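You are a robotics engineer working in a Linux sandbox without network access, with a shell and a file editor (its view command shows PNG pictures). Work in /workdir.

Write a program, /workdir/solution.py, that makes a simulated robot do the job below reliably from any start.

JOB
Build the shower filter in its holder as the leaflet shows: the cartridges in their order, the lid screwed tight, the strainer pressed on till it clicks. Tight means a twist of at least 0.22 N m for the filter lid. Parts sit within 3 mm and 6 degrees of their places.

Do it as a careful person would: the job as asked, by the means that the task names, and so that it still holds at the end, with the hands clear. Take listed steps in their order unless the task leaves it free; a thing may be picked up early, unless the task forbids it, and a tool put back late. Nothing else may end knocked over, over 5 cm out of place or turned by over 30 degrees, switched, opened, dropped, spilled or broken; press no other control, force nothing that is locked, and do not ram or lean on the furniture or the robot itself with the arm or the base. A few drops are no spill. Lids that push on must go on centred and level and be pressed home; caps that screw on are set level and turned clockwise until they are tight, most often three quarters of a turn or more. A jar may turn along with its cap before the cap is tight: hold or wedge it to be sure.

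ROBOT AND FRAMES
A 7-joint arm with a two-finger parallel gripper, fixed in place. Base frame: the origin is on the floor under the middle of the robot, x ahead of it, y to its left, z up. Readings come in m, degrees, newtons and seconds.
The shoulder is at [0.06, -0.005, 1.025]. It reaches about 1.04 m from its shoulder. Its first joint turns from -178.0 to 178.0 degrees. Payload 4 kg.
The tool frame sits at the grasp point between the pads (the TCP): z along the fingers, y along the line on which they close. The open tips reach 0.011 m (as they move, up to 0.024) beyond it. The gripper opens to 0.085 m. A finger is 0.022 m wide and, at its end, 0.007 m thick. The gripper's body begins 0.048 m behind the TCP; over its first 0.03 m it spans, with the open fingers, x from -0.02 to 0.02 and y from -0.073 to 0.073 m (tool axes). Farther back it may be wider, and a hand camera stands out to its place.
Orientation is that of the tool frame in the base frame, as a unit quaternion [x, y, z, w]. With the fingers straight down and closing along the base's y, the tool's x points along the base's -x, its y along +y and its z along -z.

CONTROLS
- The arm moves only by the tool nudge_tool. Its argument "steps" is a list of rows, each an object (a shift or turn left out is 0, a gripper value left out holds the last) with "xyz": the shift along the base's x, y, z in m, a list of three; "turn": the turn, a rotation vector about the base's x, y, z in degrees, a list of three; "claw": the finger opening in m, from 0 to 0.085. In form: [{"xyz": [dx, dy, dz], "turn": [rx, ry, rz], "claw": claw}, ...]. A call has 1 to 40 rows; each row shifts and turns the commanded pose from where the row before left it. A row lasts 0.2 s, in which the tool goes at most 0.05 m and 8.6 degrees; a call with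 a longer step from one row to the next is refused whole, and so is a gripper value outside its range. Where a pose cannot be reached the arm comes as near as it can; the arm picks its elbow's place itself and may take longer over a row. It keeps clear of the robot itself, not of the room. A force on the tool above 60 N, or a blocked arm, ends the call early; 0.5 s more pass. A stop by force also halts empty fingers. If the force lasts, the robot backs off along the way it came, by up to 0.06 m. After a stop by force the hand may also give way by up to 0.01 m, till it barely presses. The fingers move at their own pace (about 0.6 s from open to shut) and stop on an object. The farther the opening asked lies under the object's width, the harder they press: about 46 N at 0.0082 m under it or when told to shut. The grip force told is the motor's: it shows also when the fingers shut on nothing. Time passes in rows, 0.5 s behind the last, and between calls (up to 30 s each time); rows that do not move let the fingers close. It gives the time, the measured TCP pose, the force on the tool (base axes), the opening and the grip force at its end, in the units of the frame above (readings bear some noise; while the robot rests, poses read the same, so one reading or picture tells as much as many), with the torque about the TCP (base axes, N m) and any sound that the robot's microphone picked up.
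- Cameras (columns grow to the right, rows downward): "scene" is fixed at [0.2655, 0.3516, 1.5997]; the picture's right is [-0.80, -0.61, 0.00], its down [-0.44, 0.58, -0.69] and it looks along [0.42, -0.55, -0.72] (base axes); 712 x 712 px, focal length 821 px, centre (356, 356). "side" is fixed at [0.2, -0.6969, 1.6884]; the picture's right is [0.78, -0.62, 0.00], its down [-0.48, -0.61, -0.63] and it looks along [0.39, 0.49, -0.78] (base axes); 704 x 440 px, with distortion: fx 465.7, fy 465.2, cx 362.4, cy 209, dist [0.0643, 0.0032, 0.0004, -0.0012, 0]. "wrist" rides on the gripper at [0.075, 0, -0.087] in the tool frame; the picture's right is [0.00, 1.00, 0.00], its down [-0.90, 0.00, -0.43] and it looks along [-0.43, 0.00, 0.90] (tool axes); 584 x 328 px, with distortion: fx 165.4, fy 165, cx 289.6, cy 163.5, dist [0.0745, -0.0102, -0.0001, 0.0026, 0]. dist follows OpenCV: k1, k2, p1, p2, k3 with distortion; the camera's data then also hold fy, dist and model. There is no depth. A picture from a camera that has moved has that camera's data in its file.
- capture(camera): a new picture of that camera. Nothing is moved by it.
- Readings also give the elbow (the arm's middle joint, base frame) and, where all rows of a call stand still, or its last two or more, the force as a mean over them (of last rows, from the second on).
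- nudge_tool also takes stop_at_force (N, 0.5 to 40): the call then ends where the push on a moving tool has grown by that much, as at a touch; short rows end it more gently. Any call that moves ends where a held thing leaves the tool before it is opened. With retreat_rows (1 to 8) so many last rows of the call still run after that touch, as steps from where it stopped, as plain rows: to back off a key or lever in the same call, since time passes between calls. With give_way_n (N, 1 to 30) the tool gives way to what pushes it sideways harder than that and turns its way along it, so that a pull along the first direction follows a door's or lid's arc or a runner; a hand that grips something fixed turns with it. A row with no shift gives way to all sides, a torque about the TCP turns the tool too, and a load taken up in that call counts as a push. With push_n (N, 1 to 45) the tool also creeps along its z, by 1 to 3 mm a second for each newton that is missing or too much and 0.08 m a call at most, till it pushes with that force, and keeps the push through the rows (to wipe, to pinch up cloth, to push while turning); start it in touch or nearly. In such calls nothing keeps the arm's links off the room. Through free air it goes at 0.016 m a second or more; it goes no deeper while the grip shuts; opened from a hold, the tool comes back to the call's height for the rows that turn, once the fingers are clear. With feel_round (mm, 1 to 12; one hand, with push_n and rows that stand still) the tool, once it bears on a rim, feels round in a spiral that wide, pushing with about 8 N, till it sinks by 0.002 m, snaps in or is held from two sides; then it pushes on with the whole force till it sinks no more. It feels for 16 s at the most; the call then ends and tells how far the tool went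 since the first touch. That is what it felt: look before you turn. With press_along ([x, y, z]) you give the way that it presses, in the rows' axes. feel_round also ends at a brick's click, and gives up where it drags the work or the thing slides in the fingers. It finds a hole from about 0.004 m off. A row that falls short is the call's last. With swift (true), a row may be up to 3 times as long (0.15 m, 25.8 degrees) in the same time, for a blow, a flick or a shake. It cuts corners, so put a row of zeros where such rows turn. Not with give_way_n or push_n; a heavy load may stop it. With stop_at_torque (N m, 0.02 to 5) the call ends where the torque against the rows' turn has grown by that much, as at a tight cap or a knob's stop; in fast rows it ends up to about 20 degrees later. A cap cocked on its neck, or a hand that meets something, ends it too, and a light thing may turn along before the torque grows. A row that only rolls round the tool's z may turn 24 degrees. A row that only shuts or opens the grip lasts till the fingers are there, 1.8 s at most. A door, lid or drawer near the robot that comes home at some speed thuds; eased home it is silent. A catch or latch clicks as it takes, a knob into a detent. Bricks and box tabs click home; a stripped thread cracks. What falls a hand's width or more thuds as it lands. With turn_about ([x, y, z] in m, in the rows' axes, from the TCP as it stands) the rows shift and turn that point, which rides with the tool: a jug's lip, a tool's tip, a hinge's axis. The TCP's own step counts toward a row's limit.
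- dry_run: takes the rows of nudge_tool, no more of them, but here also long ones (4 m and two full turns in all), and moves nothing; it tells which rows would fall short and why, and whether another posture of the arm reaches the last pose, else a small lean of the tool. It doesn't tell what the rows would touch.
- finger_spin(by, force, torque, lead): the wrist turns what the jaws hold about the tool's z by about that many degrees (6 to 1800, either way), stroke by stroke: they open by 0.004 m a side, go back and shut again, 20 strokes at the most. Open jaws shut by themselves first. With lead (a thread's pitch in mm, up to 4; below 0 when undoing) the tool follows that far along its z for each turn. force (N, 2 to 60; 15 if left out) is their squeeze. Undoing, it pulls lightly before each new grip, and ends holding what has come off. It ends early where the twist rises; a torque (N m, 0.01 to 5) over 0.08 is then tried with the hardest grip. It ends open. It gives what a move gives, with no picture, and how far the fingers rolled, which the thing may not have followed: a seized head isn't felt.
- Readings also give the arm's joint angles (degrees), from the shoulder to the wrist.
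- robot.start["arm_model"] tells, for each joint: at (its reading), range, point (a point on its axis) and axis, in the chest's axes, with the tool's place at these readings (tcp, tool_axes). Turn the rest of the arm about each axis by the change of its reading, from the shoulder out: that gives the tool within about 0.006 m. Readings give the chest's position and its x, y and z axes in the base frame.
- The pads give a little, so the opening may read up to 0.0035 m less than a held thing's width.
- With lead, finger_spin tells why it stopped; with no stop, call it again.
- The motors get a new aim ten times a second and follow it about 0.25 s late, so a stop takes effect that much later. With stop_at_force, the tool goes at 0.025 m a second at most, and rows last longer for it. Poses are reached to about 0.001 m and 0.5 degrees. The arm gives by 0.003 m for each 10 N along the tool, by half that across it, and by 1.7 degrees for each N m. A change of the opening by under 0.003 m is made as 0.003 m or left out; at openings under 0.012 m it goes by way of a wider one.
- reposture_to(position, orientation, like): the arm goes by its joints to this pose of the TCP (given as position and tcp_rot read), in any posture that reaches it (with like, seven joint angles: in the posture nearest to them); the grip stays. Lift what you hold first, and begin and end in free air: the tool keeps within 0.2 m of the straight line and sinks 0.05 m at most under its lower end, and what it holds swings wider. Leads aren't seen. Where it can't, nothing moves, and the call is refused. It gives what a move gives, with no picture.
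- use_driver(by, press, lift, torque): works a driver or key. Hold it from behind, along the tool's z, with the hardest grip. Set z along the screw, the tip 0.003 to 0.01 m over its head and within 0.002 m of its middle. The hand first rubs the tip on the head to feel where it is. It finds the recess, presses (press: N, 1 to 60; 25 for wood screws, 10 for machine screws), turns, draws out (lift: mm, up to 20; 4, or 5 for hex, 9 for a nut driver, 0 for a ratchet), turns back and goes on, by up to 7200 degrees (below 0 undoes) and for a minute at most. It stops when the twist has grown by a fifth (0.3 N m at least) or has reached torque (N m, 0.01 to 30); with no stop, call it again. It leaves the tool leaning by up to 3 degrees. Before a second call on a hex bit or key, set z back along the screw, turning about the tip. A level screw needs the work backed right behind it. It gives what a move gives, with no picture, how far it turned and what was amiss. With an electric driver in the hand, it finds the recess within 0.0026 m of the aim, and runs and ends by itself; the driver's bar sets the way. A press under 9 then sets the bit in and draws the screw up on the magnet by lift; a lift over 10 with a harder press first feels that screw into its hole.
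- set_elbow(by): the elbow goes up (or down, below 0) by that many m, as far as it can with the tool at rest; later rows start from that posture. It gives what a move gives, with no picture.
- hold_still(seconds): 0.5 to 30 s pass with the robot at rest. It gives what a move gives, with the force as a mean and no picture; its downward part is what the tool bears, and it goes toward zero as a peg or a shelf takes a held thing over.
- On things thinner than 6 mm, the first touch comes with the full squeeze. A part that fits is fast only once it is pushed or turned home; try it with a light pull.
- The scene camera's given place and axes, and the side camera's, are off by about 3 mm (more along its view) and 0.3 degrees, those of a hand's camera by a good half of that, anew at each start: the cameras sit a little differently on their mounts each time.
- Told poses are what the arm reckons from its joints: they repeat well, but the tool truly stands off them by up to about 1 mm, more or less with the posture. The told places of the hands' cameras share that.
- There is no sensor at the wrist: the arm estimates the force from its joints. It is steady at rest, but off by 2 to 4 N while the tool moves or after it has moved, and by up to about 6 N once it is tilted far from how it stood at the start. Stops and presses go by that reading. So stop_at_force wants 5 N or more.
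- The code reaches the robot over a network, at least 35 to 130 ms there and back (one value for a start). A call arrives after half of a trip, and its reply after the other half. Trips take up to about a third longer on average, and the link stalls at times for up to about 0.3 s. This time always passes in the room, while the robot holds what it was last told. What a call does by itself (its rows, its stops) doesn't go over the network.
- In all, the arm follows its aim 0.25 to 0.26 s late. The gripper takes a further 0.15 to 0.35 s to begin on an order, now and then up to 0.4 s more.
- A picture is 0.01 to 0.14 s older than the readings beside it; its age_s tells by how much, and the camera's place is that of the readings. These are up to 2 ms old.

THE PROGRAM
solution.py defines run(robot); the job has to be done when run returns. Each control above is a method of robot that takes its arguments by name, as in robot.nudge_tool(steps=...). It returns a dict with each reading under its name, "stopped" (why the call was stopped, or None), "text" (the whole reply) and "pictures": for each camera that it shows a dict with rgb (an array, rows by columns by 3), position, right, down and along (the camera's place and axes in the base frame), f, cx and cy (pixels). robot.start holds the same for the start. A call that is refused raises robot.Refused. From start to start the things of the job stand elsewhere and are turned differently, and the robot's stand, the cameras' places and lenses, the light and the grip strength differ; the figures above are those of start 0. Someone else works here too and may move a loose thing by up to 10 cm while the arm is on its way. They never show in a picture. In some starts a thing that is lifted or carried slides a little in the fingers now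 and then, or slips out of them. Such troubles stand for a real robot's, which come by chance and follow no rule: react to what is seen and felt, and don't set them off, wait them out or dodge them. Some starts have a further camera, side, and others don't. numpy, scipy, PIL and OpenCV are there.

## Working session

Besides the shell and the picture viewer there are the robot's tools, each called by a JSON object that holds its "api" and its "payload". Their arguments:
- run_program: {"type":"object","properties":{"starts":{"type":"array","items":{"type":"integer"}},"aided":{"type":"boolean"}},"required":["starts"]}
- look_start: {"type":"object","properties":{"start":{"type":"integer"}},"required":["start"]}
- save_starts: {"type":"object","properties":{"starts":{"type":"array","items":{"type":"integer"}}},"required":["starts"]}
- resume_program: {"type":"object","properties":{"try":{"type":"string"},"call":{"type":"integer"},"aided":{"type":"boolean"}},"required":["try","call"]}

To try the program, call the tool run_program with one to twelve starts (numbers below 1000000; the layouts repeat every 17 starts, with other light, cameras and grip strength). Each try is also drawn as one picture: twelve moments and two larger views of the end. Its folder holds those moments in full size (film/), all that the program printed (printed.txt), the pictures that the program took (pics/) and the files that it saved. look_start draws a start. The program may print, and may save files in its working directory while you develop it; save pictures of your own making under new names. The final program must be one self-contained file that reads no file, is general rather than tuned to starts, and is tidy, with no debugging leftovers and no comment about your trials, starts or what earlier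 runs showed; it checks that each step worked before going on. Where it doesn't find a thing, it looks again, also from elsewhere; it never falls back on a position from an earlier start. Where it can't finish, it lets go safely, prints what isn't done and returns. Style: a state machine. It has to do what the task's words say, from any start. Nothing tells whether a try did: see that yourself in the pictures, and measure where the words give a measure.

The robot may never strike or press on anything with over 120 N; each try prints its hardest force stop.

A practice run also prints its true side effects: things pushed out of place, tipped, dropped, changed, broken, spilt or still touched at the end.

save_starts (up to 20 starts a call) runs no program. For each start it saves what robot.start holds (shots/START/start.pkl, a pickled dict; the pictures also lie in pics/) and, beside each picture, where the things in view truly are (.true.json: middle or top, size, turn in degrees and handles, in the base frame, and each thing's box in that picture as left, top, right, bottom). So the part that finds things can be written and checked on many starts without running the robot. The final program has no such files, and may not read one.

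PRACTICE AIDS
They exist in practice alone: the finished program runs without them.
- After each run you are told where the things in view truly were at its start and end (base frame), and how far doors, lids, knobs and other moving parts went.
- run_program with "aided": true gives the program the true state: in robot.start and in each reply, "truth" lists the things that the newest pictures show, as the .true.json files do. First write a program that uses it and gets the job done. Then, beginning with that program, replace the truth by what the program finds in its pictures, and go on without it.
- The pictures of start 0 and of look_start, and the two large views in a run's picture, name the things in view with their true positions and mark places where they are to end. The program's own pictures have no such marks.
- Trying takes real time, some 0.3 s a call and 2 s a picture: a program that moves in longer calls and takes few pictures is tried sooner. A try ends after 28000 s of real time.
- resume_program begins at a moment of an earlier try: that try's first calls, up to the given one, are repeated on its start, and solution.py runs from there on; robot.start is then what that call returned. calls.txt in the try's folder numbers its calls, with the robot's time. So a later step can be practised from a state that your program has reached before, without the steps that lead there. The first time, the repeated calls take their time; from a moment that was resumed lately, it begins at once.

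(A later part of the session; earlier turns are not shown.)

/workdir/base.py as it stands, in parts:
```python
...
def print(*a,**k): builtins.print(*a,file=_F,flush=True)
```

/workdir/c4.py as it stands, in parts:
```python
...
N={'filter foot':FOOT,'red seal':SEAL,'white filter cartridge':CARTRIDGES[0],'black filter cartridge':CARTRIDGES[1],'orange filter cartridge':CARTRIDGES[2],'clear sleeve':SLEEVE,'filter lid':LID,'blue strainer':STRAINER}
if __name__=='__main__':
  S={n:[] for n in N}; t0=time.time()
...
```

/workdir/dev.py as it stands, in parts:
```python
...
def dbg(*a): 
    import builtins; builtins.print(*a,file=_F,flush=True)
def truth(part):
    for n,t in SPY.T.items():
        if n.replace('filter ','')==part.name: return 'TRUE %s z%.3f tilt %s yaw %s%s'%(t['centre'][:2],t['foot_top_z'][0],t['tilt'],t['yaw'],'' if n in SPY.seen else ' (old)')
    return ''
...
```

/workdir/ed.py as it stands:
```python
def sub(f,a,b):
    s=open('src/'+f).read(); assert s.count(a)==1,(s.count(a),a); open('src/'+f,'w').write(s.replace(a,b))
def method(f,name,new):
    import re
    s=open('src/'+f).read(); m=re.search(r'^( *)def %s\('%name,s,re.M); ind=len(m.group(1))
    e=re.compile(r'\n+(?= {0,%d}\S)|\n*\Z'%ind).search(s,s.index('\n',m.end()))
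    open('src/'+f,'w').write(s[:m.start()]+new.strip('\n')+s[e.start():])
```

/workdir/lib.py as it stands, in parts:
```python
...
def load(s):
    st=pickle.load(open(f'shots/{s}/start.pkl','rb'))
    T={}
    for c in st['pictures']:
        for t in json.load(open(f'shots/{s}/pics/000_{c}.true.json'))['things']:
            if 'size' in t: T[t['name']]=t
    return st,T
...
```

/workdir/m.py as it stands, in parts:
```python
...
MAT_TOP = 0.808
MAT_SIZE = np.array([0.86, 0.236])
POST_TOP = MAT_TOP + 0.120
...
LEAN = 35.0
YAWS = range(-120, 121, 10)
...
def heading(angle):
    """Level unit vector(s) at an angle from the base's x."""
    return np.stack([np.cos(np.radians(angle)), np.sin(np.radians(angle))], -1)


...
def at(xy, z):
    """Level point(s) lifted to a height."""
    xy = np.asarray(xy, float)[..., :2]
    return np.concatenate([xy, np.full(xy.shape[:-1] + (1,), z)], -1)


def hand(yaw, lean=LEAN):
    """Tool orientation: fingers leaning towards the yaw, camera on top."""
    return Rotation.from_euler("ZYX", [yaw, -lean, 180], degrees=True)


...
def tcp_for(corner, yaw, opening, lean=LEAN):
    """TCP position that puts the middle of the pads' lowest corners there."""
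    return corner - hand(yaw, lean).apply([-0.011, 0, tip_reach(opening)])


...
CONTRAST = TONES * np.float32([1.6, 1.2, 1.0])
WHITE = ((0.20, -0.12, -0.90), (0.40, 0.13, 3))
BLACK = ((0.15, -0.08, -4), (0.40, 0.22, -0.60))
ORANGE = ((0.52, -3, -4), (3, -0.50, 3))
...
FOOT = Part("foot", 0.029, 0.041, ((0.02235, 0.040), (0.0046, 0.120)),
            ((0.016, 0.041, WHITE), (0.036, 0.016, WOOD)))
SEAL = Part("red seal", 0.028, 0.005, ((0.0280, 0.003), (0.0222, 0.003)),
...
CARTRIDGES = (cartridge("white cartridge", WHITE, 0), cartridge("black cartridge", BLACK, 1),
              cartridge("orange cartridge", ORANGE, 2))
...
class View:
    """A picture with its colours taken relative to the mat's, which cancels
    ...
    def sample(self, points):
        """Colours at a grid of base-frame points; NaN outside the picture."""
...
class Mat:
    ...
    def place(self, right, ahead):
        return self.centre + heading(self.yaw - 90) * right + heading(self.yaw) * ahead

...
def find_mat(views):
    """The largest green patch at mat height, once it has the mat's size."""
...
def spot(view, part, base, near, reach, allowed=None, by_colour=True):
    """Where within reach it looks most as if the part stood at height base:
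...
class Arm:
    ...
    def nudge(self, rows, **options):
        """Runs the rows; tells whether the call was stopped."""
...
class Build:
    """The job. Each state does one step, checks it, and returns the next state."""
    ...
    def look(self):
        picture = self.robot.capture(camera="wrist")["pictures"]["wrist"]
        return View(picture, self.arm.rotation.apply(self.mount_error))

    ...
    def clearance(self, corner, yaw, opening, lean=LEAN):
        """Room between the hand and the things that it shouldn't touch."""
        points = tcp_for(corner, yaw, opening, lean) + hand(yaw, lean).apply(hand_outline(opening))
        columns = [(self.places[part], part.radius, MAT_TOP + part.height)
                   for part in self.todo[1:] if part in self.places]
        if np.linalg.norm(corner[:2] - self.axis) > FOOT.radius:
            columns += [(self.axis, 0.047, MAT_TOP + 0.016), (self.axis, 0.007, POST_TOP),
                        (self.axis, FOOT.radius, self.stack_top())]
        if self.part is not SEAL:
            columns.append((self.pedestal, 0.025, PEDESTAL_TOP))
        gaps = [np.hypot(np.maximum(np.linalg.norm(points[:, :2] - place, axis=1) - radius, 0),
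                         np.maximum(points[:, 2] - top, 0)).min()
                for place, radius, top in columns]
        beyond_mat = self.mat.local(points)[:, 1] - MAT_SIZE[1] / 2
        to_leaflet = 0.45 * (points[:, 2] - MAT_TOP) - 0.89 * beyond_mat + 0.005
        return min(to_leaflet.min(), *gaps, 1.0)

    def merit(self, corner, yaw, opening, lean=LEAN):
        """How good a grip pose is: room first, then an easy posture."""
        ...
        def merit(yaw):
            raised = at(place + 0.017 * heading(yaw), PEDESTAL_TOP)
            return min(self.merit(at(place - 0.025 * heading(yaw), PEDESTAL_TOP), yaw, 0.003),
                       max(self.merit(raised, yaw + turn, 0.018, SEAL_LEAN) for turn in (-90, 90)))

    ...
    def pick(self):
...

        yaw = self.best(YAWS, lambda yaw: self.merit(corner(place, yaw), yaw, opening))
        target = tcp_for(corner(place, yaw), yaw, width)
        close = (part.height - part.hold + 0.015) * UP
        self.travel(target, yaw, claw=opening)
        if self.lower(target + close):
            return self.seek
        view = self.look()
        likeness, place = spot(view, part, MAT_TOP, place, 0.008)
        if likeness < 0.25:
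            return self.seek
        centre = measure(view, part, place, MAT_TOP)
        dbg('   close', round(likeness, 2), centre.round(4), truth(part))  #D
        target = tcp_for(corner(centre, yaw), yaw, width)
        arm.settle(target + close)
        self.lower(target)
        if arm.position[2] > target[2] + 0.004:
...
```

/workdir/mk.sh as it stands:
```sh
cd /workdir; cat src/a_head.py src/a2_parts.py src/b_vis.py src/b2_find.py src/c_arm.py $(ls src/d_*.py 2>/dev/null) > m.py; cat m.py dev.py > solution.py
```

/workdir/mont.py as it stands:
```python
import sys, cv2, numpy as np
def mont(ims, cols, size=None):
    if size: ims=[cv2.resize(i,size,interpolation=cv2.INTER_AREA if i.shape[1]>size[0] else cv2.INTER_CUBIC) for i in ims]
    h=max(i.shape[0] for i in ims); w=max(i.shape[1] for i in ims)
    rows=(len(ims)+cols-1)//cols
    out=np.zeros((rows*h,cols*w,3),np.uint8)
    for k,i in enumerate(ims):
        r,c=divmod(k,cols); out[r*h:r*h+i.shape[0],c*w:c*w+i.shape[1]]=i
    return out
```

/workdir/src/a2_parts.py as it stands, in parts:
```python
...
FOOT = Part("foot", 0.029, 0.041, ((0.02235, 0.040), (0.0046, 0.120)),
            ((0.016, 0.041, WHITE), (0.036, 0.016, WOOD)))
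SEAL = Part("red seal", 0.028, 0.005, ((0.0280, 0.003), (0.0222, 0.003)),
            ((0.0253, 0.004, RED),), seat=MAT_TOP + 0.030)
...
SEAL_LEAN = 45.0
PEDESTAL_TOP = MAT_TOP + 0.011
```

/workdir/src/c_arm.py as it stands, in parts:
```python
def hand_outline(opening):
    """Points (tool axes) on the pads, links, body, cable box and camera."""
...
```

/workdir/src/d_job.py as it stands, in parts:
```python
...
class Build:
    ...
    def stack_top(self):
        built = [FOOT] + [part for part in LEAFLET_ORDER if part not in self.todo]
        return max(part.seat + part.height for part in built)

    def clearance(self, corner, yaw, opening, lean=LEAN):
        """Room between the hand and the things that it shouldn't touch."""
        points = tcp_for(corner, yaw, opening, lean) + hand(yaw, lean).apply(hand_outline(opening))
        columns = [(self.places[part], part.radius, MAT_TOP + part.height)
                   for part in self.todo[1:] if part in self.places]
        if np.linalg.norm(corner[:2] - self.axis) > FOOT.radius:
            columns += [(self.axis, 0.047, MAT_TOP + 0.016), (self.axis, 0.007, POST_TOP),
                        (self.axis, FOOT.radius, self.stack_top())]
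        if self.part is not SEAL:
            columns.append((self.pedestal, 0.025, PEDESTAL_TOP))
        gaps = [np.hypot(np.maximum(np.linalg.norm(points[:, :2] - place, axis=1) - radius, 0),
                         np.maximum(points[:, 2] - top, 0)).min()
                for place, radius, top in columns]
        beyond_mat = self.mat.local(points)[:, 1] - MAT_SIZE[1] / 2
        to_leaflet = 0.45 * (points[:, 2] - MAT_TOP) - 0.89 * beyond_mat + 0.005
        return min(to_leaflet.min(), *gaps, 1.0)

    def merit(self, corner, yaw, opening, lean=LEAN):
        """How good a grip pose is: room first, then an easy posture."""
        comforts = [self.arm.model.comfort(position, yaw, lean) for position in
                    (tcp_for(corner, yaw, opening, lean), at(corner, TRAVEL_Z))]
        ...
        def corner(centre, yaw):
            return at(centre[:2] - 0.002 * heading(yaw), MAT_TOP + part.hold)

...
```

View /workdir/v.png

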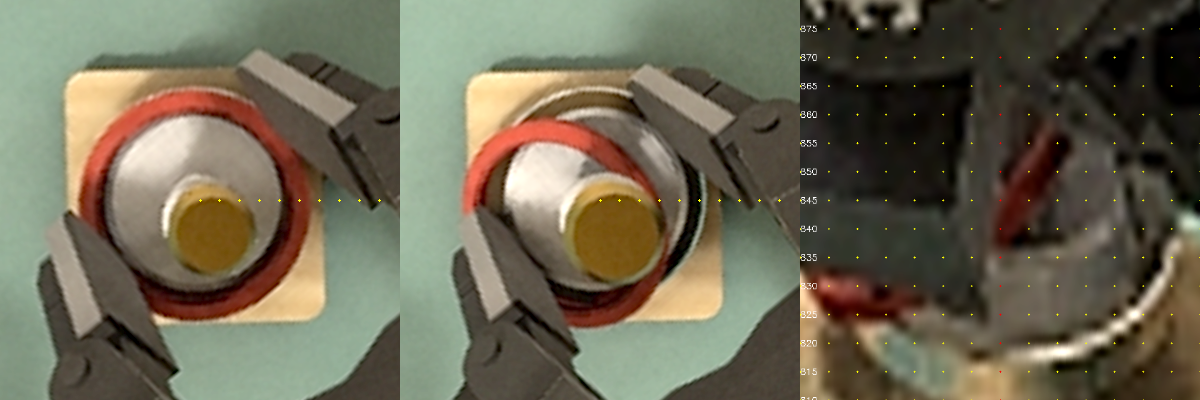

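```bash
cd /workdir && ls runs | head -30 | tr '\n' ' '; for d in runs/00[3-7]*; do echo "== $d"; grep -A22 "^def run" $d/solution.py | head -24 | cut -c1-170; done
```

```text
002_start7 003_start4 004_start7 005_start7 006_start7 007_start7 008_start13 009_start11 009_start12 009_start13 009_start15 010_start15 011_start15 012_start15 013_start15 014_start15 015_start7 016_start17 016_start19 017_start20 017_start23 017_start27 017_start31 018_start18 019_start18 020_start18 021_start18 022_start18 023_start0 023_start1 == runs/003_start4
def run(robot):
    a=A(robot); k=Kin(robot.start)
    C={n:np.array(t['centre']) for n,t in a.T.items()}
    posture(a,k,[.42,-.1,1.12],hand(0,0))
    a.pic('survey')
    f=C['filter foot']
    a.go([f[0],f[1],.97],hand(0,35)); a.show('a'); print(a.last['joint angles']); a.pic('over')
    a.go([f[0],f[1],.90]); a.show('a'); print(a.last['joint angles']); a.pic('over2')
    a.go([f[0],f[1],1.0])
    for n,yaw,z,back in [('red seal',110,.845,.0),('filter foot',-150,.86,0.0),('filter lid',-170,.845,-0.0),('blue strainer',-130,.845,0)]:
        c=C[n]; d=np.array([np.cos(np.radians(yaw)),np.sin(np.radians(yaw)),0])
        try: posture(a,k,[c[0]+.06*d[0],c[1]+.06*d[1],1.02],hand(yaw,-45))
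        except Exception as e: print(e); continue
        a.go([c[0]+.06*d[0],c[1]+.06*d[1],z],stop_at_force=10); a.show(n)
        a.go([c[0]-.012*d[0],c[1]-.012*d[1],z],stop_at_force=10); a.show(n); a.pic(n)
        a.go([c[0]+.06*d[0],c[1]+.06*d[1],z]); a.go([c[0]+.06*d[0],c[1]+.06*d[1],1.02])
    a.save()
== runs/004_start7
def run(robot):
    a=A(robot); k=Kin(robot.start)
    posture(a,k,[.45,-.1,1.1],hand(0,20))
    f=np.array(a.T['filter foot']['centre']); L=35
    for n,w,zc,sq,zb,seat in [('red seal',.056,.816,.002,.817,.838),('white filter cartridge',.041,.811,.004,.808,.850),('black filter cartridge',.041,.811,.004,.808,.870
        c=np.array(a.T[n]['centre']); yaw=np.degrees(np.arctan2(c[1],c[0]-.06)); R=hand(yaw,L)
        a.go([a.p[0],a.p[1],1.03]); a.go([c[0],c[1],1.0],R,claw=min(.085,w+.025)); tr(a,n); c=np.array(a.T[n]['centre'])
        fw=np.array([np.cos(np.radians(yaw)),np.sin(np.radians(yaw)),0])
        g=np.array([c[0],c[1],zc])-corner(R,w)-fw*.001
        a.go(g+[0,0,.03]); a.pic(n+' pre'); a.go(g); brief(a,n)
        a.claw(w-sq); brief(a,' grip'); tr(a,n)
        zt=g[2]+(.94-zb)
        a.go([g[0],g[1],zt]); brief(a,' lifted'); tr(a,n)
        yaw=np.degrees(np.arctan2(f[1],f[0]-.06)); R=hand(yaw,L); fw=np.array([np.cos(np.radians(yaw)),np.sin(np.radians(yaw)),0])
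        h=np.array([f[0],f[1],zc+seat-zb])-corner(R,w)-fw*.001
        a.go([h[0],h[1],zt],R); a.go([h[0],h[1],zt]); brief(a,' over'); tr(a,n)
        a.go(h-[0,0,.003],stop_at_force=6,step=.005); brief(a,' down, want %.4f'%h[2]); tr(a,n)
        a.nudge([{},{},{}]); brief(a,' still')
        a.claw(w+.012); a.go([a.p[0],a.p[1],1.0]); tr(a,n)
        a.save()
== runs/005_start7
def run(robot):
    a=A(robot); k=Kin(robot.start)
    posture(a,k,[.5,.05,1.05],hand(0,30))
    f=np.array(a.T['filter foot']['centre']); L=35; n='red seal'; w=.054
    c=np.array(a.T[n]['centre']); yaw=np.degrees(np.arctan2(c[1],c[0]-.06)); R=hand(yaw,L)
    fw=np.array([np.cos(np.radians(yaw)),np.sin(np.radians(yaw)),0])
    for zc,ws in [(.8135,(.054,.051,.048,.044)),(.8155,(.052,)),(.812,(.053,)),(.812,(.051,))]:
        c=np.array(a.T[n]['centre'])
        g=np.array([c[0],c[1],zc])-corner(R,w)-fw*.001
        a.go(g+[0,0,.03],R,claw=.07); a.go(g); brief(a,n)
        for x in ws: a.claw(x); a.nudge([{},{}]); brief(a,' grip %.3f'%x); tr(a,n)
        a.go(g+[0,0,.04]); brief(a,' up'); tr(a,n)
        if zc==.812 and ws[0]==.051: break
        a.go(g); a.claw(.07); tr(a,n)
    zt=g[2]+(.94-.817)
    a.go([g[0],g[1],zt]); brief(a,' lifted'); tr(a,n)
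    yaw=np.degrees(np.arctan2(f[1],f[0]-.06)); R=hand(yaw,L); fw=np.array([np.cos(np.radians(yaw)),np.sin(np.radians(yaw)),0])
    h=np.array([f[0],f[1],.839])-corner(R,w)-fw*.001
    a.go([h[0],h[1],zt],R); a.go([h[0],h[1],zt]); brief(a,' over'); tr(a,n)
    a.go(h+[0,0,.012]); brief(a,' near'); tr(a,n)
    a.go(h,stop_at_force=6,step=.005); brief(a,' down, want %.4f'%h[2]); tr(a,n)
    a.claw(w+.012); tr(a,n); a.go([a.p[0],a.p[1],1.0]); tr(a,n)
    a.save()
== runs/006_start7
def run(robot):
    a=A(robot); k=Kin(robot.start)
    posture(a,k,[.5,.05,1.05],hand(0,30))
    f=np.array(a.T['filter foot']['centre']); L=35; n='red seal'; w=.055
    c=np.array(a.T[n]['centre']); yaw=np.degrees(np.arctan2(c[1],c[0]-.06)); R=hand(yaw,L)
    fw=np.array([np.cos(np.radians(yaw)),np.sin(np.radians(yaw)),0])
    a.go(c+[0,0,.1],R,claw=.07); tr(a,n)
    c=np.array(a.T[n]['centre']); zc=.8125
    g=np.array([c[0],c[1],zc])-corner(R,w)-fw*.001
    a.go(g+[0,0,.03],R,claw=.07); a.go(g); brief(a,n)
    a.claw(.051); brief(a,' grip'); tr(a,n)
    for dz in (.003,.008,.03): a.go(g+[0,0,dz],step=.003); brief(a,' up'); tr(a,n)
    zt=g[2]+(.94-.817)
    a.go([g[0],g[1],zt]); brief(a,' lifted'); tr(a,n)
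    yaw=np.degrees(np.arctan2(f[1],f[0]-.06)); R=hand(yaw,L); fw=np.array([np.cos(np.radians(yaw)),np.sin(np.radians(yaw)),0])
    h=np.array([f[0],f[1],.839])-corner(R,w)-fw*.001
    a.go([h[0],h[1],zt],R); a.go([h[0],h[1],zt]); brief(a,' over'); tr(a,n)
    a.go(h+[0,0,.012]); brief(a,' near'); tr(a,n)
    a.go(h,stop_at_force=6,step=.005); brief(a,' down, want %.4f'%h[2]); tr(a,n)
    a.claw(w+.012); tr(a,n); a.go([a.p[0],a.p[1],1.0]); tr(a,n)
    a.save()
== runs/007_start7
def run(robot):
    a=A(robot); k=Kin(robot.start)
    posture(a,k,[.55,.05,1.05],hand(0,30))
    f=np.array(a.T['filter foot']['centre']); L=45; n='red seal'; w=.005
    c=np.array(a.T[n]['centre']); yaw=np.degrees(np.arctan2(c[1],c[0]-.06)); R=hand(yaw,L)
    def ax(yaw): return np.array([np.cos(np.radians(yaw)),np.sin(np.radians(yaw)),0]),np.array([-np.sin(np.radians(yaw)),np.cos(np.radians(yaw)),0])
    fw,sd=ax(yaw)
    a.go(c+[0,0,.1],R,claw=.0); tr(a,n)
    c=np.array(a.T[n]['centre'])
    g=np.array([c[0],c[1],.817])-corner(R,w)
    a.go(g+[0,0,.01]); a.go(g-[0,0,.006],stop_at_force=5,step=.002); brief(a,'touch, want %.4f'%g[2]); a.nudge([{},{},{}]); brief(a,'still')
    z=a.p[2]
    a.go(g+[0,0,.02]); a.claw(.02)
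    g=g+sd*.0255+[0,0,.001]
    a.go(g+[0,0,.02]); a.pic('pre'); a.go(g); a.go(g); brief(a,n); a.pic('pre')
    a.claw(.0); brief(a,' grip'); tr(a,n)
    for dz in (.008,.03): a.go(g+[0,0,dz],step=.005); brief(a,' up'); tr(a,n)
    zt=g[2]+(.945-.817)
    a.go([g[0],g[1],zt]); brief(a,' lifted'); tr(a,n)
    yaw=np.degrees(np.arctan2(f[1],f[0]-.06)); R=hand(yaw,L); fw,sd=ax(yaw)
    h=np.array([f[0],f[1],.850])-corner(R,w)+sd*.0255
    a.go([h[0],h[1],zt],R); a.go([h[0],h[1],zt]); brief(a,' over'); tr(a,n)
    a.go(h+[0,0,.012],stop_at_force=6); brief(a,' near'); tr(a,n)
```

```bash
cd /workdir && for d in runs/00[56]*; do echo "== $d"; cat $d/out.txt $d/printed.txt 2>/dev/null | head -34 | cut -c1-130; done
```

```text
== runs/005_start7
posture [  9.8   0.3   0.2 113.6   8.1  36.7 -14.9]
[24.0, -0.1, 14.5, 114.2, 7.9, 36.5, -14.6] 8.7
red seal 11.3 [0.675, 0.0955, 0.8373] F [-1.0, -1.5, -1.3] M [0.01, -0.18, 0.02] w 0.0704 0.0 
 grip 0.054 13.4 [0.6744, 0.0958, 0.8363] F [-0.8, 0.2, -1.7] M [-0.17, -0.18, 0.0] w 0.0547 2.5  mean force=[-0.75, 0.12, -1.66]
   TRUE red seal [0.679, 0.097, 0.819] 0 -89.0 [0.817, 0.822]
 grip 0.051 15.6 [0.6744, 0.0958, 0.8364] F [-0.9, 0.1, -1.3] M [-0.17, -0.2, -0.02] w 0.0551 20.6  mean force=[-0.88, 0.08, -1.37
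   TRUE red seal [0.679, 0.097, 0.819] 0 -89.0 [0.817, 0.822]
 grip 0.048 17.6 [0.6744, 0.0958, 0.8365] F [-0.8, 0.1, -1.4] M [-0.18, -0.21, -0.01] w 0.0551 37.0  mean force=[-0.82, 0.07, -1.4
   TRUE red seal [0.679, 0.097, 0.819] 0 -89.0 [0.817, 0.822]
 grip 0.044 19.8 [0.6744, 0.0958, 0.8365] F [-0.8, 0.0, -1.5] M [-0.18, -0.19, 0.0] w 0.0551 47.6  mean force=[-0.79, 0.05, -1.5]
   TRUE red seal [0.679, 0.097, 0.819] 0 -89.0 [0.817, 0.822]
 up 20.9 [0.6754, 0.0955, 0.877] F [0.8, 0.3, 0.0] M [-0.13, 0.1, 0.03] w 0.0439 0.1 stopped in row 2: the held thing left the too
   TRUE red seal [0.684, 0.099, 0.82] 11 -92.0 [0.81, 0.829]
   TRUE red seal [0.682, 0.104, 0.818] 17 -103.0 [0.806, 0.83]
red seal 25.1 [0.6781, 0.104, 0.8391] F [-1.1, -2.4, 0.3] M [0.09, 0.05, 0.27] w 0.07 0.1 
 grip 0.052 27.2 [0.678, 0.1009, 0.8399] F [-1.1, -2.9, 2.0] M [-0.31, 0.11, -0.04] w 0.0524 1.8  mean force=[-1.05, -2.91, 2.02]
   TRUE red seal [0.682, 0.104, 0.818] 17 -104.0 [0.807, 0.83]
 up 28.0 [0.6784, 0.1064, 0.8772] F [0.2, -1.5, 1.1] M [-0.13, 0.16, 0.18] w 0.052 0.1 
   TRUE red seal [0.682, 0.104, 0.818] 17 -104.0 [0.807, 0.83]
   TRUE red seal [0.681, 0.104, 0.818] 17 -102.0 [0.806, 0.83]
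red seal 31.6 [0.6768, 0.1032, 0.8365] F [-0.1, -1.1, -0.4] M [0.11, -0.01, 0.18] w 0.07 0.2 
 grip 0.053 33.6 [0.6786, 0.1034, 0.8417] F [-0.1, -1.5, 6.5] M [-0.2, -0.26, 0.25] w 0.0537 1.0  mean force=[-0.15, -1.48, 6.49]
   TRUE red seal [0.653, 0.139, 0.816] 13 112.0 [0.805, 0.827]
 up 34.4 [0.675, 0.1029, 0.8682] F [-0.5, -0.7, 0.4] M [-0.19, 0.03, -0.01] w 0.053 0.0 
   TRUE red seal [0.652, 0.138, 0.815] 10 112.0 [0.807, 0.823]
   TRUE red seal [0.65, 0.14, 0.81] 0 109.0 [0.808, 0.813]
red seal 38.7 [0.6467, 0.14, 0.8354] F [-0.8, -0.9, 0.5] M [0.09, -0.05, 0.18] w 0.07 0.2 
 grip 0.051 40.8 [0.6466, 0.14, 0.8362] F [-2.1, -0.2, 4.1] M [-0.07, -0.04, -0.06] w 0.0513 0.1  mean force=[-2.07, -0.24, 4.03]
   TRUE red seal [0.65, 0.14, 0.81] 0 109.0 [0.808, 0.813]
 up 41.7 [0.646, 0.1392, 0.8744] F [0.8, -1.1, -0.9] M [0.08, 0.04, 0.13] w 0.0513 0.0 
   TRUE red seal [0.65, 0.14, 0.81] 0 109.0 [0.808, 0.813]
 lifted 42.9 [0.6469, 0.1395, 0.9584] F [-1.1, -0.8, -0.6] M [0.08, -0.09, -0.04] w 0.0513 0.1 
   TRUE red seal [0.65, 0.14, 0.81] 0 109.0 [0.808, 0.813]
 over 45.3 [0.6394, -0.0552, 0.9574] F [-1.8, -0.4, -0.9] M [-0.18, -0.21, 0.32] w 0.0513 0.0 
== runs/006_start7
posture [  9.8   0.3   0.2 113.6   8.1  36.7 -14.9]
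[24.0, -0.1, 14.5, 114.2, 7.9, 36.5, -14.6] 8.7
   TRUE red seal [0.679, 0.096, 0.819] 0 -89.0 [0.817, 0.822]
red seal 12.2 [0.6761, 0.0946, 0.8358] F [-1.4, -0.2, -0.6] M [-0.12, -0.19, 0.23] w 0.07 0.0 
 grip 13.3 [0.6753, 0.0945, 0.8356] F [-1.6, -0.5, 0.1] M [-0.06, -0.17, 0.22] w 0.0537 7.0  mean force=[-1.5, -0.41, -0.06]
   TRUE red seal [0.679, 0.095, 0.82] 0 -89.0 [0.817, 0.822]
 up 14.1 [0.6761, 0.0953, 0.8379] F [-1.2, -1.3, -1.1] M [-0.04, -0.32, 0.18] w 0.0507 0.9 stopped in row 2: the held thing left t
   TRUE red seal [0.679, 0.096, 0.82] 1 -90.0 [0.817, 0.823]
 up 15.1 [0.6754, 0.0959, 0.8432] F [-0.4, -1.2, -0.9] M [-0.03, -0.03, 0.1] w 0.0503 0.1 
   TRUE red seal [0.679, 0.097, 0.82] 2 -90.0 [0.817, 0.824]
 up 17.3 [0.6752, 0.0953, 0.8658] F [-1.0, -0.9, -0.4] M [0.09, -0.03, 0.01] w 0.0503 0.1 
   TRUE red seal [0.678, 0.096, 0.819] 0 -90.0 [0.817, 0.822]
 lifted 18.5 [0.6747, 0.0948, 0.9584] F [-1.0, -0.7, -0.7] M [-0.08, -0.03, 0.18] w 0.0503 0.0 
   TRUE red seal [0.678, 0.096, 0.819] 0 -90.0 [0.817, 0.822]
 over 22.2 [0.6391, -0.0559, 0.9581] F [-2.1, -0.2, -0.5] M [-0.29, -0.31, 0.11] w 0.0503 0.1 
   TRUE red seal [0.678, 0.096, 0.819] 0 -90.0 [0.817, 0.822]
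 near 23.4 [0.6392, -0.0549, 0.874] F [1.0, -0.7, -0.6] M [0.06, -0.03, 0.06] w 0.0503 0.0 
   TRUE red seal [0.678, 0.096, 0.819] 0 -90.0 [0.817, 0.822]
 down, want 0.8621 24.6 [0.6392, -0.0543, 0.8622] F [0.4, -1.3, -0.6] M [0.03, 0.01, 0.15] w 0.0503 0.0 
   TRUE red seal [0.678, 0.096, 0.819] 0 -90.0 [0.817, 0.822]
   TRUE red seal [0.678, 0.096, 0.819] 0 -90.0 [0.817, 0.822]
   TRUE red seal [0.678, 0.096, 0.819] 0 -90.0 [0.817, 0.822]
```

```bash
cd /workdir && grep -E "note (white|black)|PIC" runs/025_start6/out.txt | sed -n '5,28p' | cut -c1-80 | paste - - - ; cat > c7.py <<'EOF'
from lib import *
import m,sys
np.set_printoptions(precision=2,suppress=True)
for d in sorted(glob.glob('runs/02[35]_*')):
    L=pickle.load(open(d+'/log.pkl','rb')); R={}
    for who,p in L:
        if p['cam']!='wrist': continue
        v=m.View(p)
        for n in ('white','black'):
            k=n+' filter cartridge'
            if k not in p['seen']: continue
            c=np.array(p['truth'][k]['centre'])
            if np.linalg.norm(c[:2]-v.origin[:2])>.28: continue
            s=v.sample(m.at(c[:2]+.014*m.heading(np.arange(0,360,10.))[None],c[2]+.01))
            if np.isnan(s).any(): continue
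            R.setdefault(n,[]).append(np.median(np.log(s[0])@m.TONES,0))
    print(d[5:],*[f'{n} {np.percentile(R[n],10,0)} {np.percentile(R[n],100,0)}' for n in sorted(R)])
EOF
python3 c7.py; python3 -c "
from lib import *
L=pickle.load(open('runs/025_start6/log.pkl','rb'))
cv2.imwrite('v.png',mont([L[i][1]['rgb'][...,::-1] for i in (4,6,15,16)],2))"
```

```text
  12 survey/look PIC 4 wrist	  15 survey/look PIC 5 wrist	  18 survey/look PIC 6 wrist
   note white cartridge 0.73 [ 0.467 -0.491]	   note black cartridge 0.54 [0.613 0.302]	  22 sight_foot/view_filter/look PIC 7 wrist
  26 seek/look PIC 8 wrist	   note white cartridge 0.6 [0.612 0.302]	   note black cartridge 0.6 [0.612 0.302]
  33 loosen_seal/view_seal/look PIC 9 wrist	  50 loosen_seal/view_seal/look PIC 10 wrist	  58 pick_seal/view_seal/look PIC 11 wrist
  75 fit_seal/look PIC 12 wrist	  97 seat_seal/view_filter/look PIC 13 wrist	  107 seek/look PIC 14 wrist
   note white cartridge 0.58 [0.612 0.302]	   note black cartridge 0.61 [0.613 0.302]	  111 pick/look PIC 15 wrist
  115 seek/look PIC 16 wrist	   note white cartridge 0.61 [0.612 0.302]	   note black cartridge 0.61 [0.612 0.302]
  119 pick/look PIC 17 wrist	  123 seek/look PIC 18 wrist	   note white cartridge 0.62 [0.613 0.302]
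023_start0 black [ 0.28 -0.94 -1.35] [ 0.74  0.08 -0.12] white [ 0.28 -0.92 -0.84] [0.74 0.04 0.64]
023_start1 black [ 0.27 -0.03 -1.  ] [ 0.3   0.08 -0.7 ] white [ 0.27 -0.05  0.05] [0.31 0.02 0.62]
023_start2 black [ 0.28 -0.89 -1.26] [ 0.75  0.07 -0.2 ] white [ 0.27 -0.91 -1.05] [0.75 0.04 0.6 ]
023_start3 black [ 0.3  -0.92 -1.59] [ 0.74  0.05 -0.15] white [ 0.27 -0.88 -0.99] [0.74 0.05 0.68]
025_start0 black [ 0.28 -0.91 -1.28] [ 0.73  0.08 -0.09] white [ 0.28 -0.76 -0.95] [0.73 0.04 0.62]
025_start3 black [ 0.28 -0.91 -1.08] [ 0.74  0.38 -0.05] white [ 0.27 -0.89 -1.09] [0.74 0.29 0.68]
025_start4 black [ 0.28 -0.83 -1.16] [ 0.71  0.07 -0.15] white [ 0.28 -0.78 -1.02] [0.71 0.04 0.59]
025_start5 black [ 0.26 -0.9  -1.17] [ 0.74  0.43 -0.07] white [ 0.27 -0.89 -1.06] [0.75 0.37 0.59]
025_start6 black [ 0.27 -0.07 -1.57] [ 0.34  0.07 -0.83] white [ 0.32 -0.06  0.11] [ 0.32 -0.06  0.11]
025_start7 black [ 0.29  0.   -1.24] [ 0.32  0.07 -0.84] white [ 0.28 -0.02 -0.02] [0.32 0.02 0.57]
025_start8 black [ 0.29 -0.92 -1.66] [ 0.74  0.44 -0.06] white [ 0.28 -0.89 -1.27] [0.74 0.34 0.4 ]
025_start9 black [ 0.25 -0.87 -1.1 ] [ 0.75  0.41 -0.05] white [ 0.27 -0.84 -1.05] [0.75 0.31 0.56]
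```

View /workdir/v.png

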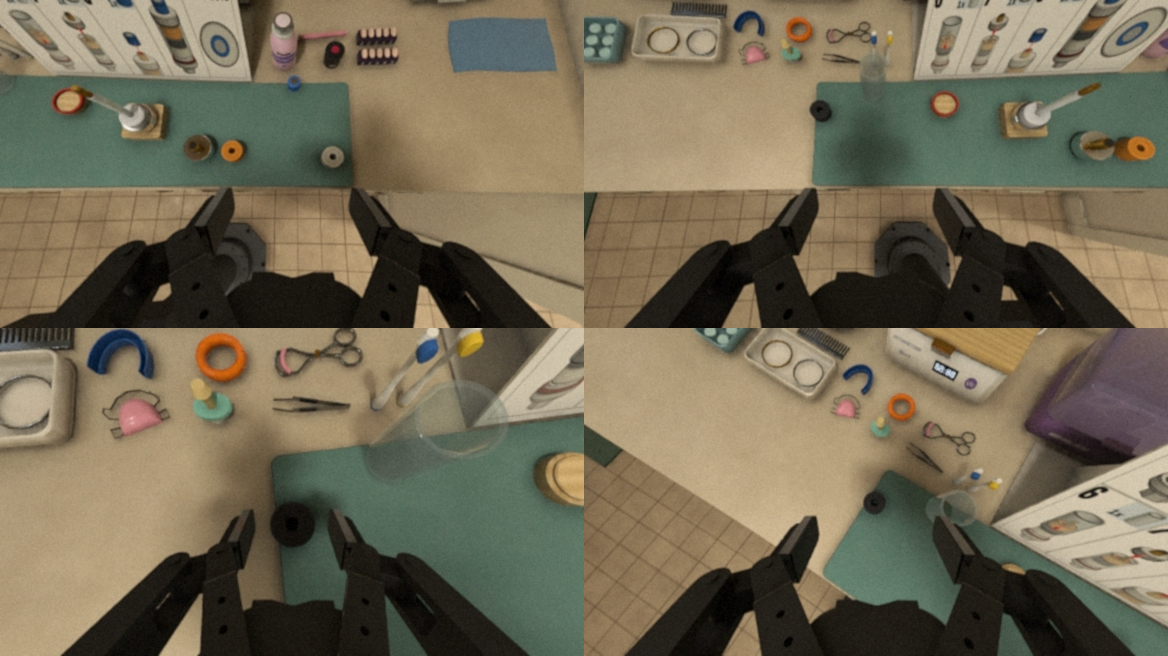

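```bash
cd /workdir && cat > c7.py <<'EOF'
from lib import *
import m,sys
np.set_printoptions(precision=2,suppress=True,linewidth=200)
R={}
for d in sorted(glob.glob('runs/02[135]_*')+glob.glob('runs/01[67]_*')):
    L=pickle.load(open(d+'/log.pkl','rb'))
    for who,p in L:
        if p.get('cam','wrist')!='wrist' or p['f']>300: continue
        v=m.View(p)
        for n in ('white','black'):
            k=n+' filter cartridge'
            if k not in p.get('seen',p['truth']): continue
            c=np.array(p['truth'][k]['centre'])
            if np.linalg.norm(c[:2]-v.origin[:2])>.28: continue
            kind='far' if v.origin[2]>1.1 else 'close'
            if c[2]>.82:
                nxt=p['truth'][{'white':'black','black':'orange'}[n]+' filter cartridge']['centre'][2]
                if 'check_seat' not in who or nxt>.82: continue
                kind='seat'
            part=m.CARTRIDGES[0]
            if m.spot(v,part,c[2]-.01,c[:2],.004,by_colour=False)[0]<.35: continue
            s=v.sample(m.at(c[:2]+.014*m.heading(np.arange(0,360,10.))[None],c[2]+.01))
            if np.isnan(s).any(): continue
            R.setdefault((n,kind),[]).append(np.median(np.log(s[0])@m.TONES,0)[2])
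for k in sorted(R): print(k,len(R[k]),np.percentile(R[k],[0,2,10,50,90,98,100]))
EOF
python3 c7.py
```

```text
('black', 'close') 67 [-1.62 -1.59 -1.57 -0.87 -0.79 -0.74 -0.71]
('black', 'far') 130 [-1.33 -1.25 -1.05 -0.81 -0.73 -0.7  -0.64]
('black', 'seat') 10 [-1.25 -1.23 -1.17 -1.06 -1.02 -0.98 -0.97]
('white', 'close') 41 [-1.11 -0.29 -0.06  0.38  0.64  0.7   0.71]
('white', 'far') 137 [-0.04 -0.03  0.06  0.56  0.66  0.68  0.71]
('white', 'seat') 11 [0.33 0.34 0.38 0.45 0.51 0.57 0.59]
```

```bash
cd /workdir && cat > e1.py <<'EOF'
from ed import *
sub('a2_parts.py','''WHITE = ((0.20, -0.12, -0.90), (0.40, 0.13, 3))
BLACK = ((0.15, -0.08, -4), (0.40, 0.22, -0.60))''','''WHITE = ((0.20, -0.12, -0.40), (0.40, 0.13, 3))
GREY = ((0.20, -0.12, -0.90), (0.40, 0.13, 3))
BLACK = ((0.15, -0.10, -4), (0.40, 0.22, -0.45))''')
sub('a2_parts.py','(0.016, 0.041, WHITE)','(0.016, 0.041, GREY)')
sub('d_job.py','''        gaps = [np.hypot(np.maximum(np.linalg.norm(points[:, :2] - place, axis=1) - radius, 0),
                         np.maximum(points[:, 2] - top, 0)).min()
''','''        gaps = [np.maximum(np.linalg.norm(points[:, :2] - place, axis=1) - radius,
                           points[:, 2] - top).min()
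''')
sub('d_job.py','spot(view, part, MAT_TOP, place, 0.008)','spot(view, part, MAT_TOP, place, 0.008, by_colour=False)')
EOF
python3 e1.py; sh mk.sh; cat > c8.py <<'EOF'
from lib import *
import m,sys
class R: pass
def setup(s):
    st,T=load(s); r=R(); r.start=st; B=m.Build(r)
    B.mat=m.find_mat(m.View(p) for p in st['pictures'].values())
    T={k.replace('filter ',''):np.array(v['centre'][:2]) for k,v in T.items()}
    B.axis=T.get('foot',B.mat.place(0,.015)); B.pedestal=T.get('red seal',B.mat.place(-.15,.055))
    B.places={p:T[p.name] for p in m.LEAFLET_ORDER if p.name in T}
    return B
if __name__=='__main__':
  for s in range(17):
    B=setup(s); out=[]
    while len(B.todo)>1:
        B.todo.pop(0); p=B.part
        if p not in B.places: out.append('?'); continue
        o=2*p.radius+.016; c=m.at(B.places[p],m.MAT_TOP+p.hold)
        M=[B.merit(c,y,o) for y in m.YAWS]; y=m.YAWS[int(np.argmax(M))]
        out.append('%s y%d m%.0f r%.0f'%(p.name[:5],y,max(M),1000*B.clearance(c,y,o)))
        if max(M)<12.5:
            print('   ',s,p.name,round(np.linalg.norm(B.places[p]-B.axis),3))
            for L in (15,25,35,50): print('     ',L,[(y,round(1000*B.clearance(c,y,o,L)),round(max(-99,B.merit(c,y,o,L)))) for y in m.YAWS if B.clearance(c,y,o,L)>.002])
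    print(s,' | '.join(out))
EOF
python3 c8.py
```

```text
    0 blue strainer 0.071
      15 []
      25 []
      35 [(80, 5, -99), (90, 10, -99), (100, 6, -99), (110, 2, -99)]
      50 [(60, 4, -99), (70, 5, -99), (80, 9, -99), (90, 14, -99), (100, 10, -99), (110, 6, -99), (120, 4, -99)]
0 white y10 m17 r31 | black y-30 m17 r30 | orang y-50 m15 r58 | clear y-20 m17 r67 | lid y-60 m15 r18 | blue  y30 m-0 r-5
1 white y40 m17 r25 | black y-40 m17 r67 | orang y40 m17 r29 | clear y-20 m17 r65 | lid y0 m17 r60 | blue  y10 m17 r85
2 white y20 m17 r65 | black y-50 m15 r17 | orang y30 m16 r19 | clear y-20 m17 r37 | lid y10 m17 r82 | blue  y0 m17 r75
3 white y30 m14 r11 | black y-10 m16 r20 | orang y-80 m16 r27 | clear y-40 m17 r113 | lid y0 m17 r88 | blue  y10 m17 r56
4 white y0 m17 r25 | black y-40 m17 r128 | orang y20 m17 r28 | clear y50 m16 r30 | lid y0 m17 r65 | blue  y0 m17 r94
5 white y-70 m16 r35 | black y70 m16 r37 | orang y0 m17 r82 | clear y-50 m16 r67 | lid y10 m17 r114 | blue  y30 m16 r23
    6 blue strainer 0.326
      15 []
      25 []
      35 [(0, 2, 7)]
      50 [(-20, 2, -6), (-10, 6, 11), (0, 8, 14), (10, 4, 8)]
6 white y0 m17 r119 | black y-10 m17 r55 | orang y70 m15 r24 | clear y-20 m17 r24 | lid y20 m17 r43 | blue  y0 m7 r2
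7 white y-70 m16 r33 | black y-10 m17 r149 | orang y20 m17 r86 | clear y-40 m17 r56 | lid y0 m17 r95 | blue  y0 m15 r14
8 white y-50 m15 r58 | black y-30 m17 r85 | orang y20 m15 r14 | clear y-50 m17 r36 | lid y0 m17 r50 | blue  y0 m17 r124
9 white y10 m17 r40 | black y40 m16 r26 | orang y20 m17 r27 | clear y-40 m17 r69 | lid y20 m17 r37 | blue  y10 m17 r24
    10 black cartridge 0.405
      15 []
      25 [(0, 3, 7), (10, 3, 8)]
      35 [(0, 6, 9), (10, 7, 8)]
      50 [(-10, 6, 12), (0, 11, 12), (10, 12, 1), (20, 7, -2), (30, 2, -8)]
10 white y20 m15 r17 | black y0 m9 r6 | orang y10 m17 r39 | clear y40 m17 r31 | lid y0 m17 r40 | blue  y10 m17 r131
11 white y0 m17 r118 | black y-60 m16 r46 | orang y20 m17 r44 | clear y0 m17 r51 | lid y0 m16 r19 | blue  y20 m16 r21
12 white y0 m17 r61 | black y-60 m16 r33 | orang y0 m17 r44 | clear y-10 m17 r33 | lid y70 m14 r13 | blue  y0 m17 r103
    13 white cartridge 0.093
      15 [(-120, 6, 8), (-110, 6, 9), (-100, 6, 10), (-90, 7, 12), (-80, 6, 10), (-70, 8, 13), (-40, 3, 7), (-20, 9, 14), (-10, 6, 11), (0, 11, 14), (10, 7, 13), (20, 6, 11), (30, 6, 11), (40, 6, 11), (50, 6, 10), (60, 6, 10), (70, 5, 9), (80, 4, 8), (90, 6, 10), (100, 7, 11), (110, 7, 10), (120, 7, 9)]
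      25 [(-90, 4, 8), (-80, 4, 8), (0, 9, 12), (20, 4, 8), (30, 4, 9), (40, 4, 8), (50, 4, 8), (60, 5, 10), (70, 5, 10), (80, 5, 9), (90, 7, 11), (100, 6, 9), (110, 3, 3)]
      35 [(60, 7, 12), (70, 6, 10), (80, 6, 11), (90, 8, 11), (100, 3, 4)]
      50 [(60, 5, 10), (70, 7, 12), (80, 8, 13), (90, 5, 8)]
13 white y60 m12 r7 | black y-10 m17 r119 | orang y20 m16 r21 | clear y0 m17 r45 | lid y-40 m16 r27 | blue  y10 m17 r192
14 white y70 m16 r37 | black y-90 m14 r11 | orang y0 m17 r52 | clear y-10 m17 r99 | lid y20 m17 r25 | blue  y10 m17 r40
15 white y10 m16 r19 | black y80 m16 r37 | orang y10 m17 r39 | clear y-10 m17 r76 | lid y10 m17 r145 | blue  y50 m16 r22
    16 white cartridge 0.078
      15 [(-50, 4, 8), (100, 5, 8)]
      25 [(-50, 5, 10), (-40, 10, 14), (-30, 16, 14), (-20, 14, 13), (-10, 8, 12), (0, 3, 6)]
      35 [(-50, 7, 12), (-40, 12, 12), (-30, 18, 9), (-20, 16, 7), (-10, 10, 6), (0, 5, 2)]
      50 [(-70, 4, 8), (-60, 5, 9), (-50, 11, 14), (-40, 16, 12), (-30, 21, 2), (-20, 20, 2), (-10, 14, 1), (0, 9, 0), (10, 4, 3), (20, 2, 4)]
16 white y-40 m12 r12 | black y90 m16 r28 | orang y-20 m17 r39 | clear y-10 m17 r121 | lid y40 m17 r28 | blue  y0 m17 r162
```

```bash
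cd /workdir && cat > e1.py <<'EOF'
from ed import *
method('d_job.py','clearance','''
    def clearance(self, corner, yaw, opening, lean=LEAN):
        """Room between the hand and the things that it shouldn't touch."""
        points = tcp_for(corner, yaw, opening, lean) + hand(yaw, lean).apply(hand_outline(opening))
        local, heights = self.mat.local(points), points[:, 2]

        def gap(place, radius, top, norm=2):
            aside = np.linalg.norm(local - self.mat.local(place), norm, axis=1) - radius
            return np.maximum(aside, heights - top).min()

        gaps = [gap(self.places[part], part.radius, MAT_TOP + part.height)
                for part in self.todo[1:] if part in self.places]
        if np.linalg.norm(corner[:2] - self.axis) > FOOT.radius:
            gaps += [gap(self.axis, HOLDER_SIZE / 2, HOLDER_TOP, norm=np.inf),
                     gap(self.axis, 0.007, POST_TOP), gap(self.axis, FOOT.radius, self.stack_top())]
        if self.part is not SEAL:
            gaps.append(gap(self.pedestal, 0.025, PEDESTAL_TOP))
        to_leaflet = 0.45 * (heights - MAT_TOP) - 0.89 * (local[:, 1] - MAT_SIZE[1] / 2) + 0.005
        return min([to_leaflet.min(), *gaps])
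''')
sub('a2_parts.py','PEDESTAL_TOP = MAT_TOP + 0.011\n','PEDESTAL_TOP = MAT_TOP + 0.011\nHOLDER_SIZE = 0.068\nHOLDER_TOP = MAT_TOP + 0.016\nBOSS_TOP = FOOT.seat + FOOT.height\n')
EOF
python3 e1.py; sh mk.sh; cat > c9.py <<'EOF'
from c8 import *
from multiprocessing import Pool
def job(s):
    rng=np.random.default_rng(s); res=[]
    B=setup(s)
    while len(B.todo)>1:
        B.todo.pop(0); p=B.part; home=B.places[p]
        for k in range(5):
            while k:
                c=home+rng.uniform(.03,.1)*m.heading(rng.uniform(0,360))
                if (np.abs(B.mat.local(c))<m.MAT_SIZE/2).all() and np.abs(B.mat.local(c)-B.mat.local(B.axis)).max()>.034+p.radius+.015 and all(np.linalg.norm(c-B.places[q])>p.radius+q.radius+.015 for q in B.todo[1:]) and np.linalg.norm(c-B.pedestal)>.04+p.radius: break
            o=2*p.radius+.014; c=m.at(c if k else home,m.MAT_TOP+p.hold); r=[]
            for L in (35,50,22):
                M=[B.merit(c,y,o,L) for y in m.YAWS]; y=m.YAWS[int(np.argmax(M))]
                r.append((L,y,round(max(-99,max(M))),round(1000*B.clearance(c,y,o,L))))
                if r[0][2]>11: break
            if len(r)>1: res.append((s,p.name,k,(1000*B.mat.local(c)).round(),r))
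    return res
for R in Pool(4).map(job,range(17)):
    for r in R: print(*r)
EOF
OMP_NUM_THREADS=1 python3 c9.py
```

```text
0 orange cartridge 1 [408.   9.] [(35, -120, -99, 55), (50, -20, 17, 91), (22, -120, -99, 63)]
0 orange cartridge 2 [372.  70.] [(35, -120, -99, 0), (50, -20, 16, 37), (22, -120, -99, 9)]
0 orange cartridge 4 [386.  98.] [(35, -120, -99, -24), (50, -30, 11, 8), (22, -120, -99, -15)]
0 blue strainer 0 [70. 22.] [(35, 40, 9, 4), (50, 50, 12, 9), (22, 40, 5, 2)]
0 blue strainer 3 [49. 92.] [(35, 30, -2, -7), (50, 40, 5, 2), (22, 0, -9, -16)]
0 blue strainer 4 [ 53. 101.] [(35, 30, 2, -1), (50, 30, 6, 2), (22, 10, -4, -6)]
3 black cartridge 4 [-396.  118.] [(35, -10, -1, -7), (50, -10, 1, -1), (22, 0, -4, -10)]
4 white cartridge 1 [262. 109.] [(35, 0, 6, 2), (50, 0, 13, 7), (22, 0, 2, -2)]
5 black cartridge 4 [-97.  -8.] [(35, 70, 11, 6), (50, 40, 1, 0), (22, -40, 14, 13)]
6 blue strainer 0 [312. 109.] [(35, 0, 7, 3), (50, 0, 14, 8), (22, 0, 3, -2)]
7 blue strainer 4 [330. 118.] [(35, 0, 0, -5), (50, 0, 5, 1), (22, -20, -13, -16)]
8 white cartridge 1 [417.  45.] [(35, -120, -99, 22), (50, -20, 16, 57), (22, -120, -99, 32)]
9 blue strainer 1 [324. 114.] [(35, 10, 2, -2), (50, 10, 8, 3), (22, 0, -4, -7)]
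10 black cartridge 0 [-396.  103.] [(35, 0, 9, 6), (50, -10, 12, 7), (22, 10, 7, 3)]
10 black cartridge 1 [-356.   98.] [(35, 0, 11, 10), (50, -10, 13, 11), (22, 10, 13, 7)]
11 lid 2 [290. 109.] [(35, 0, 8, 4), (50, 0, 14, 9), (22, 0, 4, -1)]
11 lid 3 [349. 108.] [(35, 0, 10, 5), (50, 0, 14, 10), (22, 0, 5, 1)]
11 blue strainer 1 [ 36. 115.] [(35, 40, -7, -13), (50, 40, -3, -9), (22, 20, -6, -13)]
12 lid 4 [101. 108.] [(35, 0, 6, 5), (50, 10, 8, 4), (22, 0, 5, 1)]
13 white cartridge 1 [ 82. 109.] [(35, 10, 3, 2), (50, 20, 5, 3), (22, 10, 3, -2)]
13 white cartridge 2 [115.  91.] [(35, 40, 10, 5), (50, 50, 12, 6), (22, 30, 10, 5)]
14 black cartridge 1 [-40. 118.] [(35, 0, -7, -5), (50, 30, -9, -16), (22, 0, -4, -9)]
14 black cartridge 3 [-49.  97.] [(35, -50, 1, -3), (50, -50, 5, 1), (22, 0, 7, 3)]
14 black cartridge 4 [-87. 108.] [(35, 0, 1, 4), (50, -30, -2, -2), (22, 0, 3, 0)]
16 orange cartridge 1 [404.  83.] [(35, -120, -99, -12), (50, -20, 16, 22), (22, -120, -99, -3)]
16 orange cartridge 2 [337.  98.] [(35, -30, -2, 0), (50, 0, 16, 19), (22, -120, -99, -16)]
16 orange cartridge 4 [311. 111.] [(35, -30, -8, -11), (50, 0, 14, 8), (22, -120, -99, -27)]
```

```bash
cd /workdir && for d in runs/023_* runs/025_*; do echo "$d $(grep -A40 "STATE ('pick_seal" $d/out.txt | grep -m1 '   touch' | cut -c1-18) $(grep -E "pick_seal/(grip|move)|fit_seal" $d/out.txt | grep -o 'w 0.00[0-9]* [0-9]*' | sed 's/w 0.00//' | tr '\n' ',' | cut -c1-90) $(grep -m1 '   held' $d/out.txt | sed 's/.*TRUE//')"; done
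cat > x.py <<'EOF'
def run(robot):
    B=Build(robot); arm=B.arm
    for i in range(5):
        B.look(); dbg('X',arm.reading['t'],arm.opening,truth(SEAL),SPY.T['red seal']['centre'],SPY.T['red seal']['foot_top_z']); arm.nudge([{}]*15)
EOF
cat m.py x.py dev.py > solution.py
```

```text
runs/023_start0    touch 7.7664337 48 43,48 43,53 43,53 42,53 43,53 43,53 43,53 42,53 43,53 42,53 43,53 42,53 42,53 42,53 42,  [0.667, -0.273] z0.943 tilt 6 yaw -176.0
runs/023_start1    touch -0.001422 45 37,45 37,45 36,  [0.635, -0.138] z0.822 tilt 34 yaw -105.0
runs/023_start2    touch -2.233566 55 35,55 34,55 33,55 35,55 34,55 34,55 34,55 34,55 33,55 34,55 34,55 34,  [0.574, -0.127] z0.938 tilt 5 yaw -32.0
runs/023_start3    touch -0.000122 43 42,43 42,43 43,43 42,43 42,43 43,43 43,43 43,43 43,43 43,43 43,43 42,43 43,43 43,43 42,  [0.646, -0.215] z0.943 tilt 6 yaw -7.0
runs/025_start0    touch 7.7664337 43 42,43 42,43 42,43 42,43 41,43 42,43 42,43 42,43 42,43 42,43 42,43 41,43 42,43 42,43 42,  [0.666, -0.274] z0.942 tilt 1 yaw -118.0
runs/025_start3    touch 0.0001776 56 44,56 44,56 44,53 43,53 43,53 44,53 43,53 44,53 44,53 43,53 44,53 43,53 43,53 44,53 43,  [0.647, -0.215] z0.942 tilt 5 yaw -15.0
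runs/025_start4    touch 7.7664337 46 35,46 35,46 35,46 35,46 35,46 34,46 35,46 35,46 35,46 35,46 34,46 35,46 34,46 35,46 34,  [0.522, -0.215] z0.941 tilt 2 yaw -29.0
runs/025_start5    touch -0.000222 5 42,5 42,5 41,5 42,5 42,5 42,5 42,5 43,5 42,5 42,5 42,5 42,5 43,5 42,5 42,5 42,5 42,5 43,  [0.58, -0.108] z0.940 tilt 7 yaw -6.0
runs/025_start6    touch -0.000122 56 34,56 34,56 34,56 34,56 34,56 34,56 33,56 34,56 34,56 34,56 34,56 34,56 35,56 34,56 34,  [0.562, -0.11] z0.936 tilt 6 yaw -32.0
runs/025_start7    touch -2.233566 51 44,51 44,51 45,51 44,51 44,51 45,51 45,51 45,51 44,51 45,51 44,51 44,51 44,51 44,51 45,  [0.643, -0.056] z0.941 tilt 3 yaw -21.0
runs/025_start8    touch 0.0004776 43 35,43 34,43 35,43 35,43 34,43 35,43 35,43 34,43 35,43 35,43 35,43 35,43 34,43 35,43 35,  [0.68, -0.223] z0.942 tilt 2 yaw -22.0
runs/025_start9    touch -2.233566 48 45,48 45,45 45,45 45,45 44,45 45,45 45,45 45,45 44,45 45,45 46,45 45,45 45,45 45,45 45,  [0.627, -0.046] z0.938 tilt 8 yaw -97.0
```

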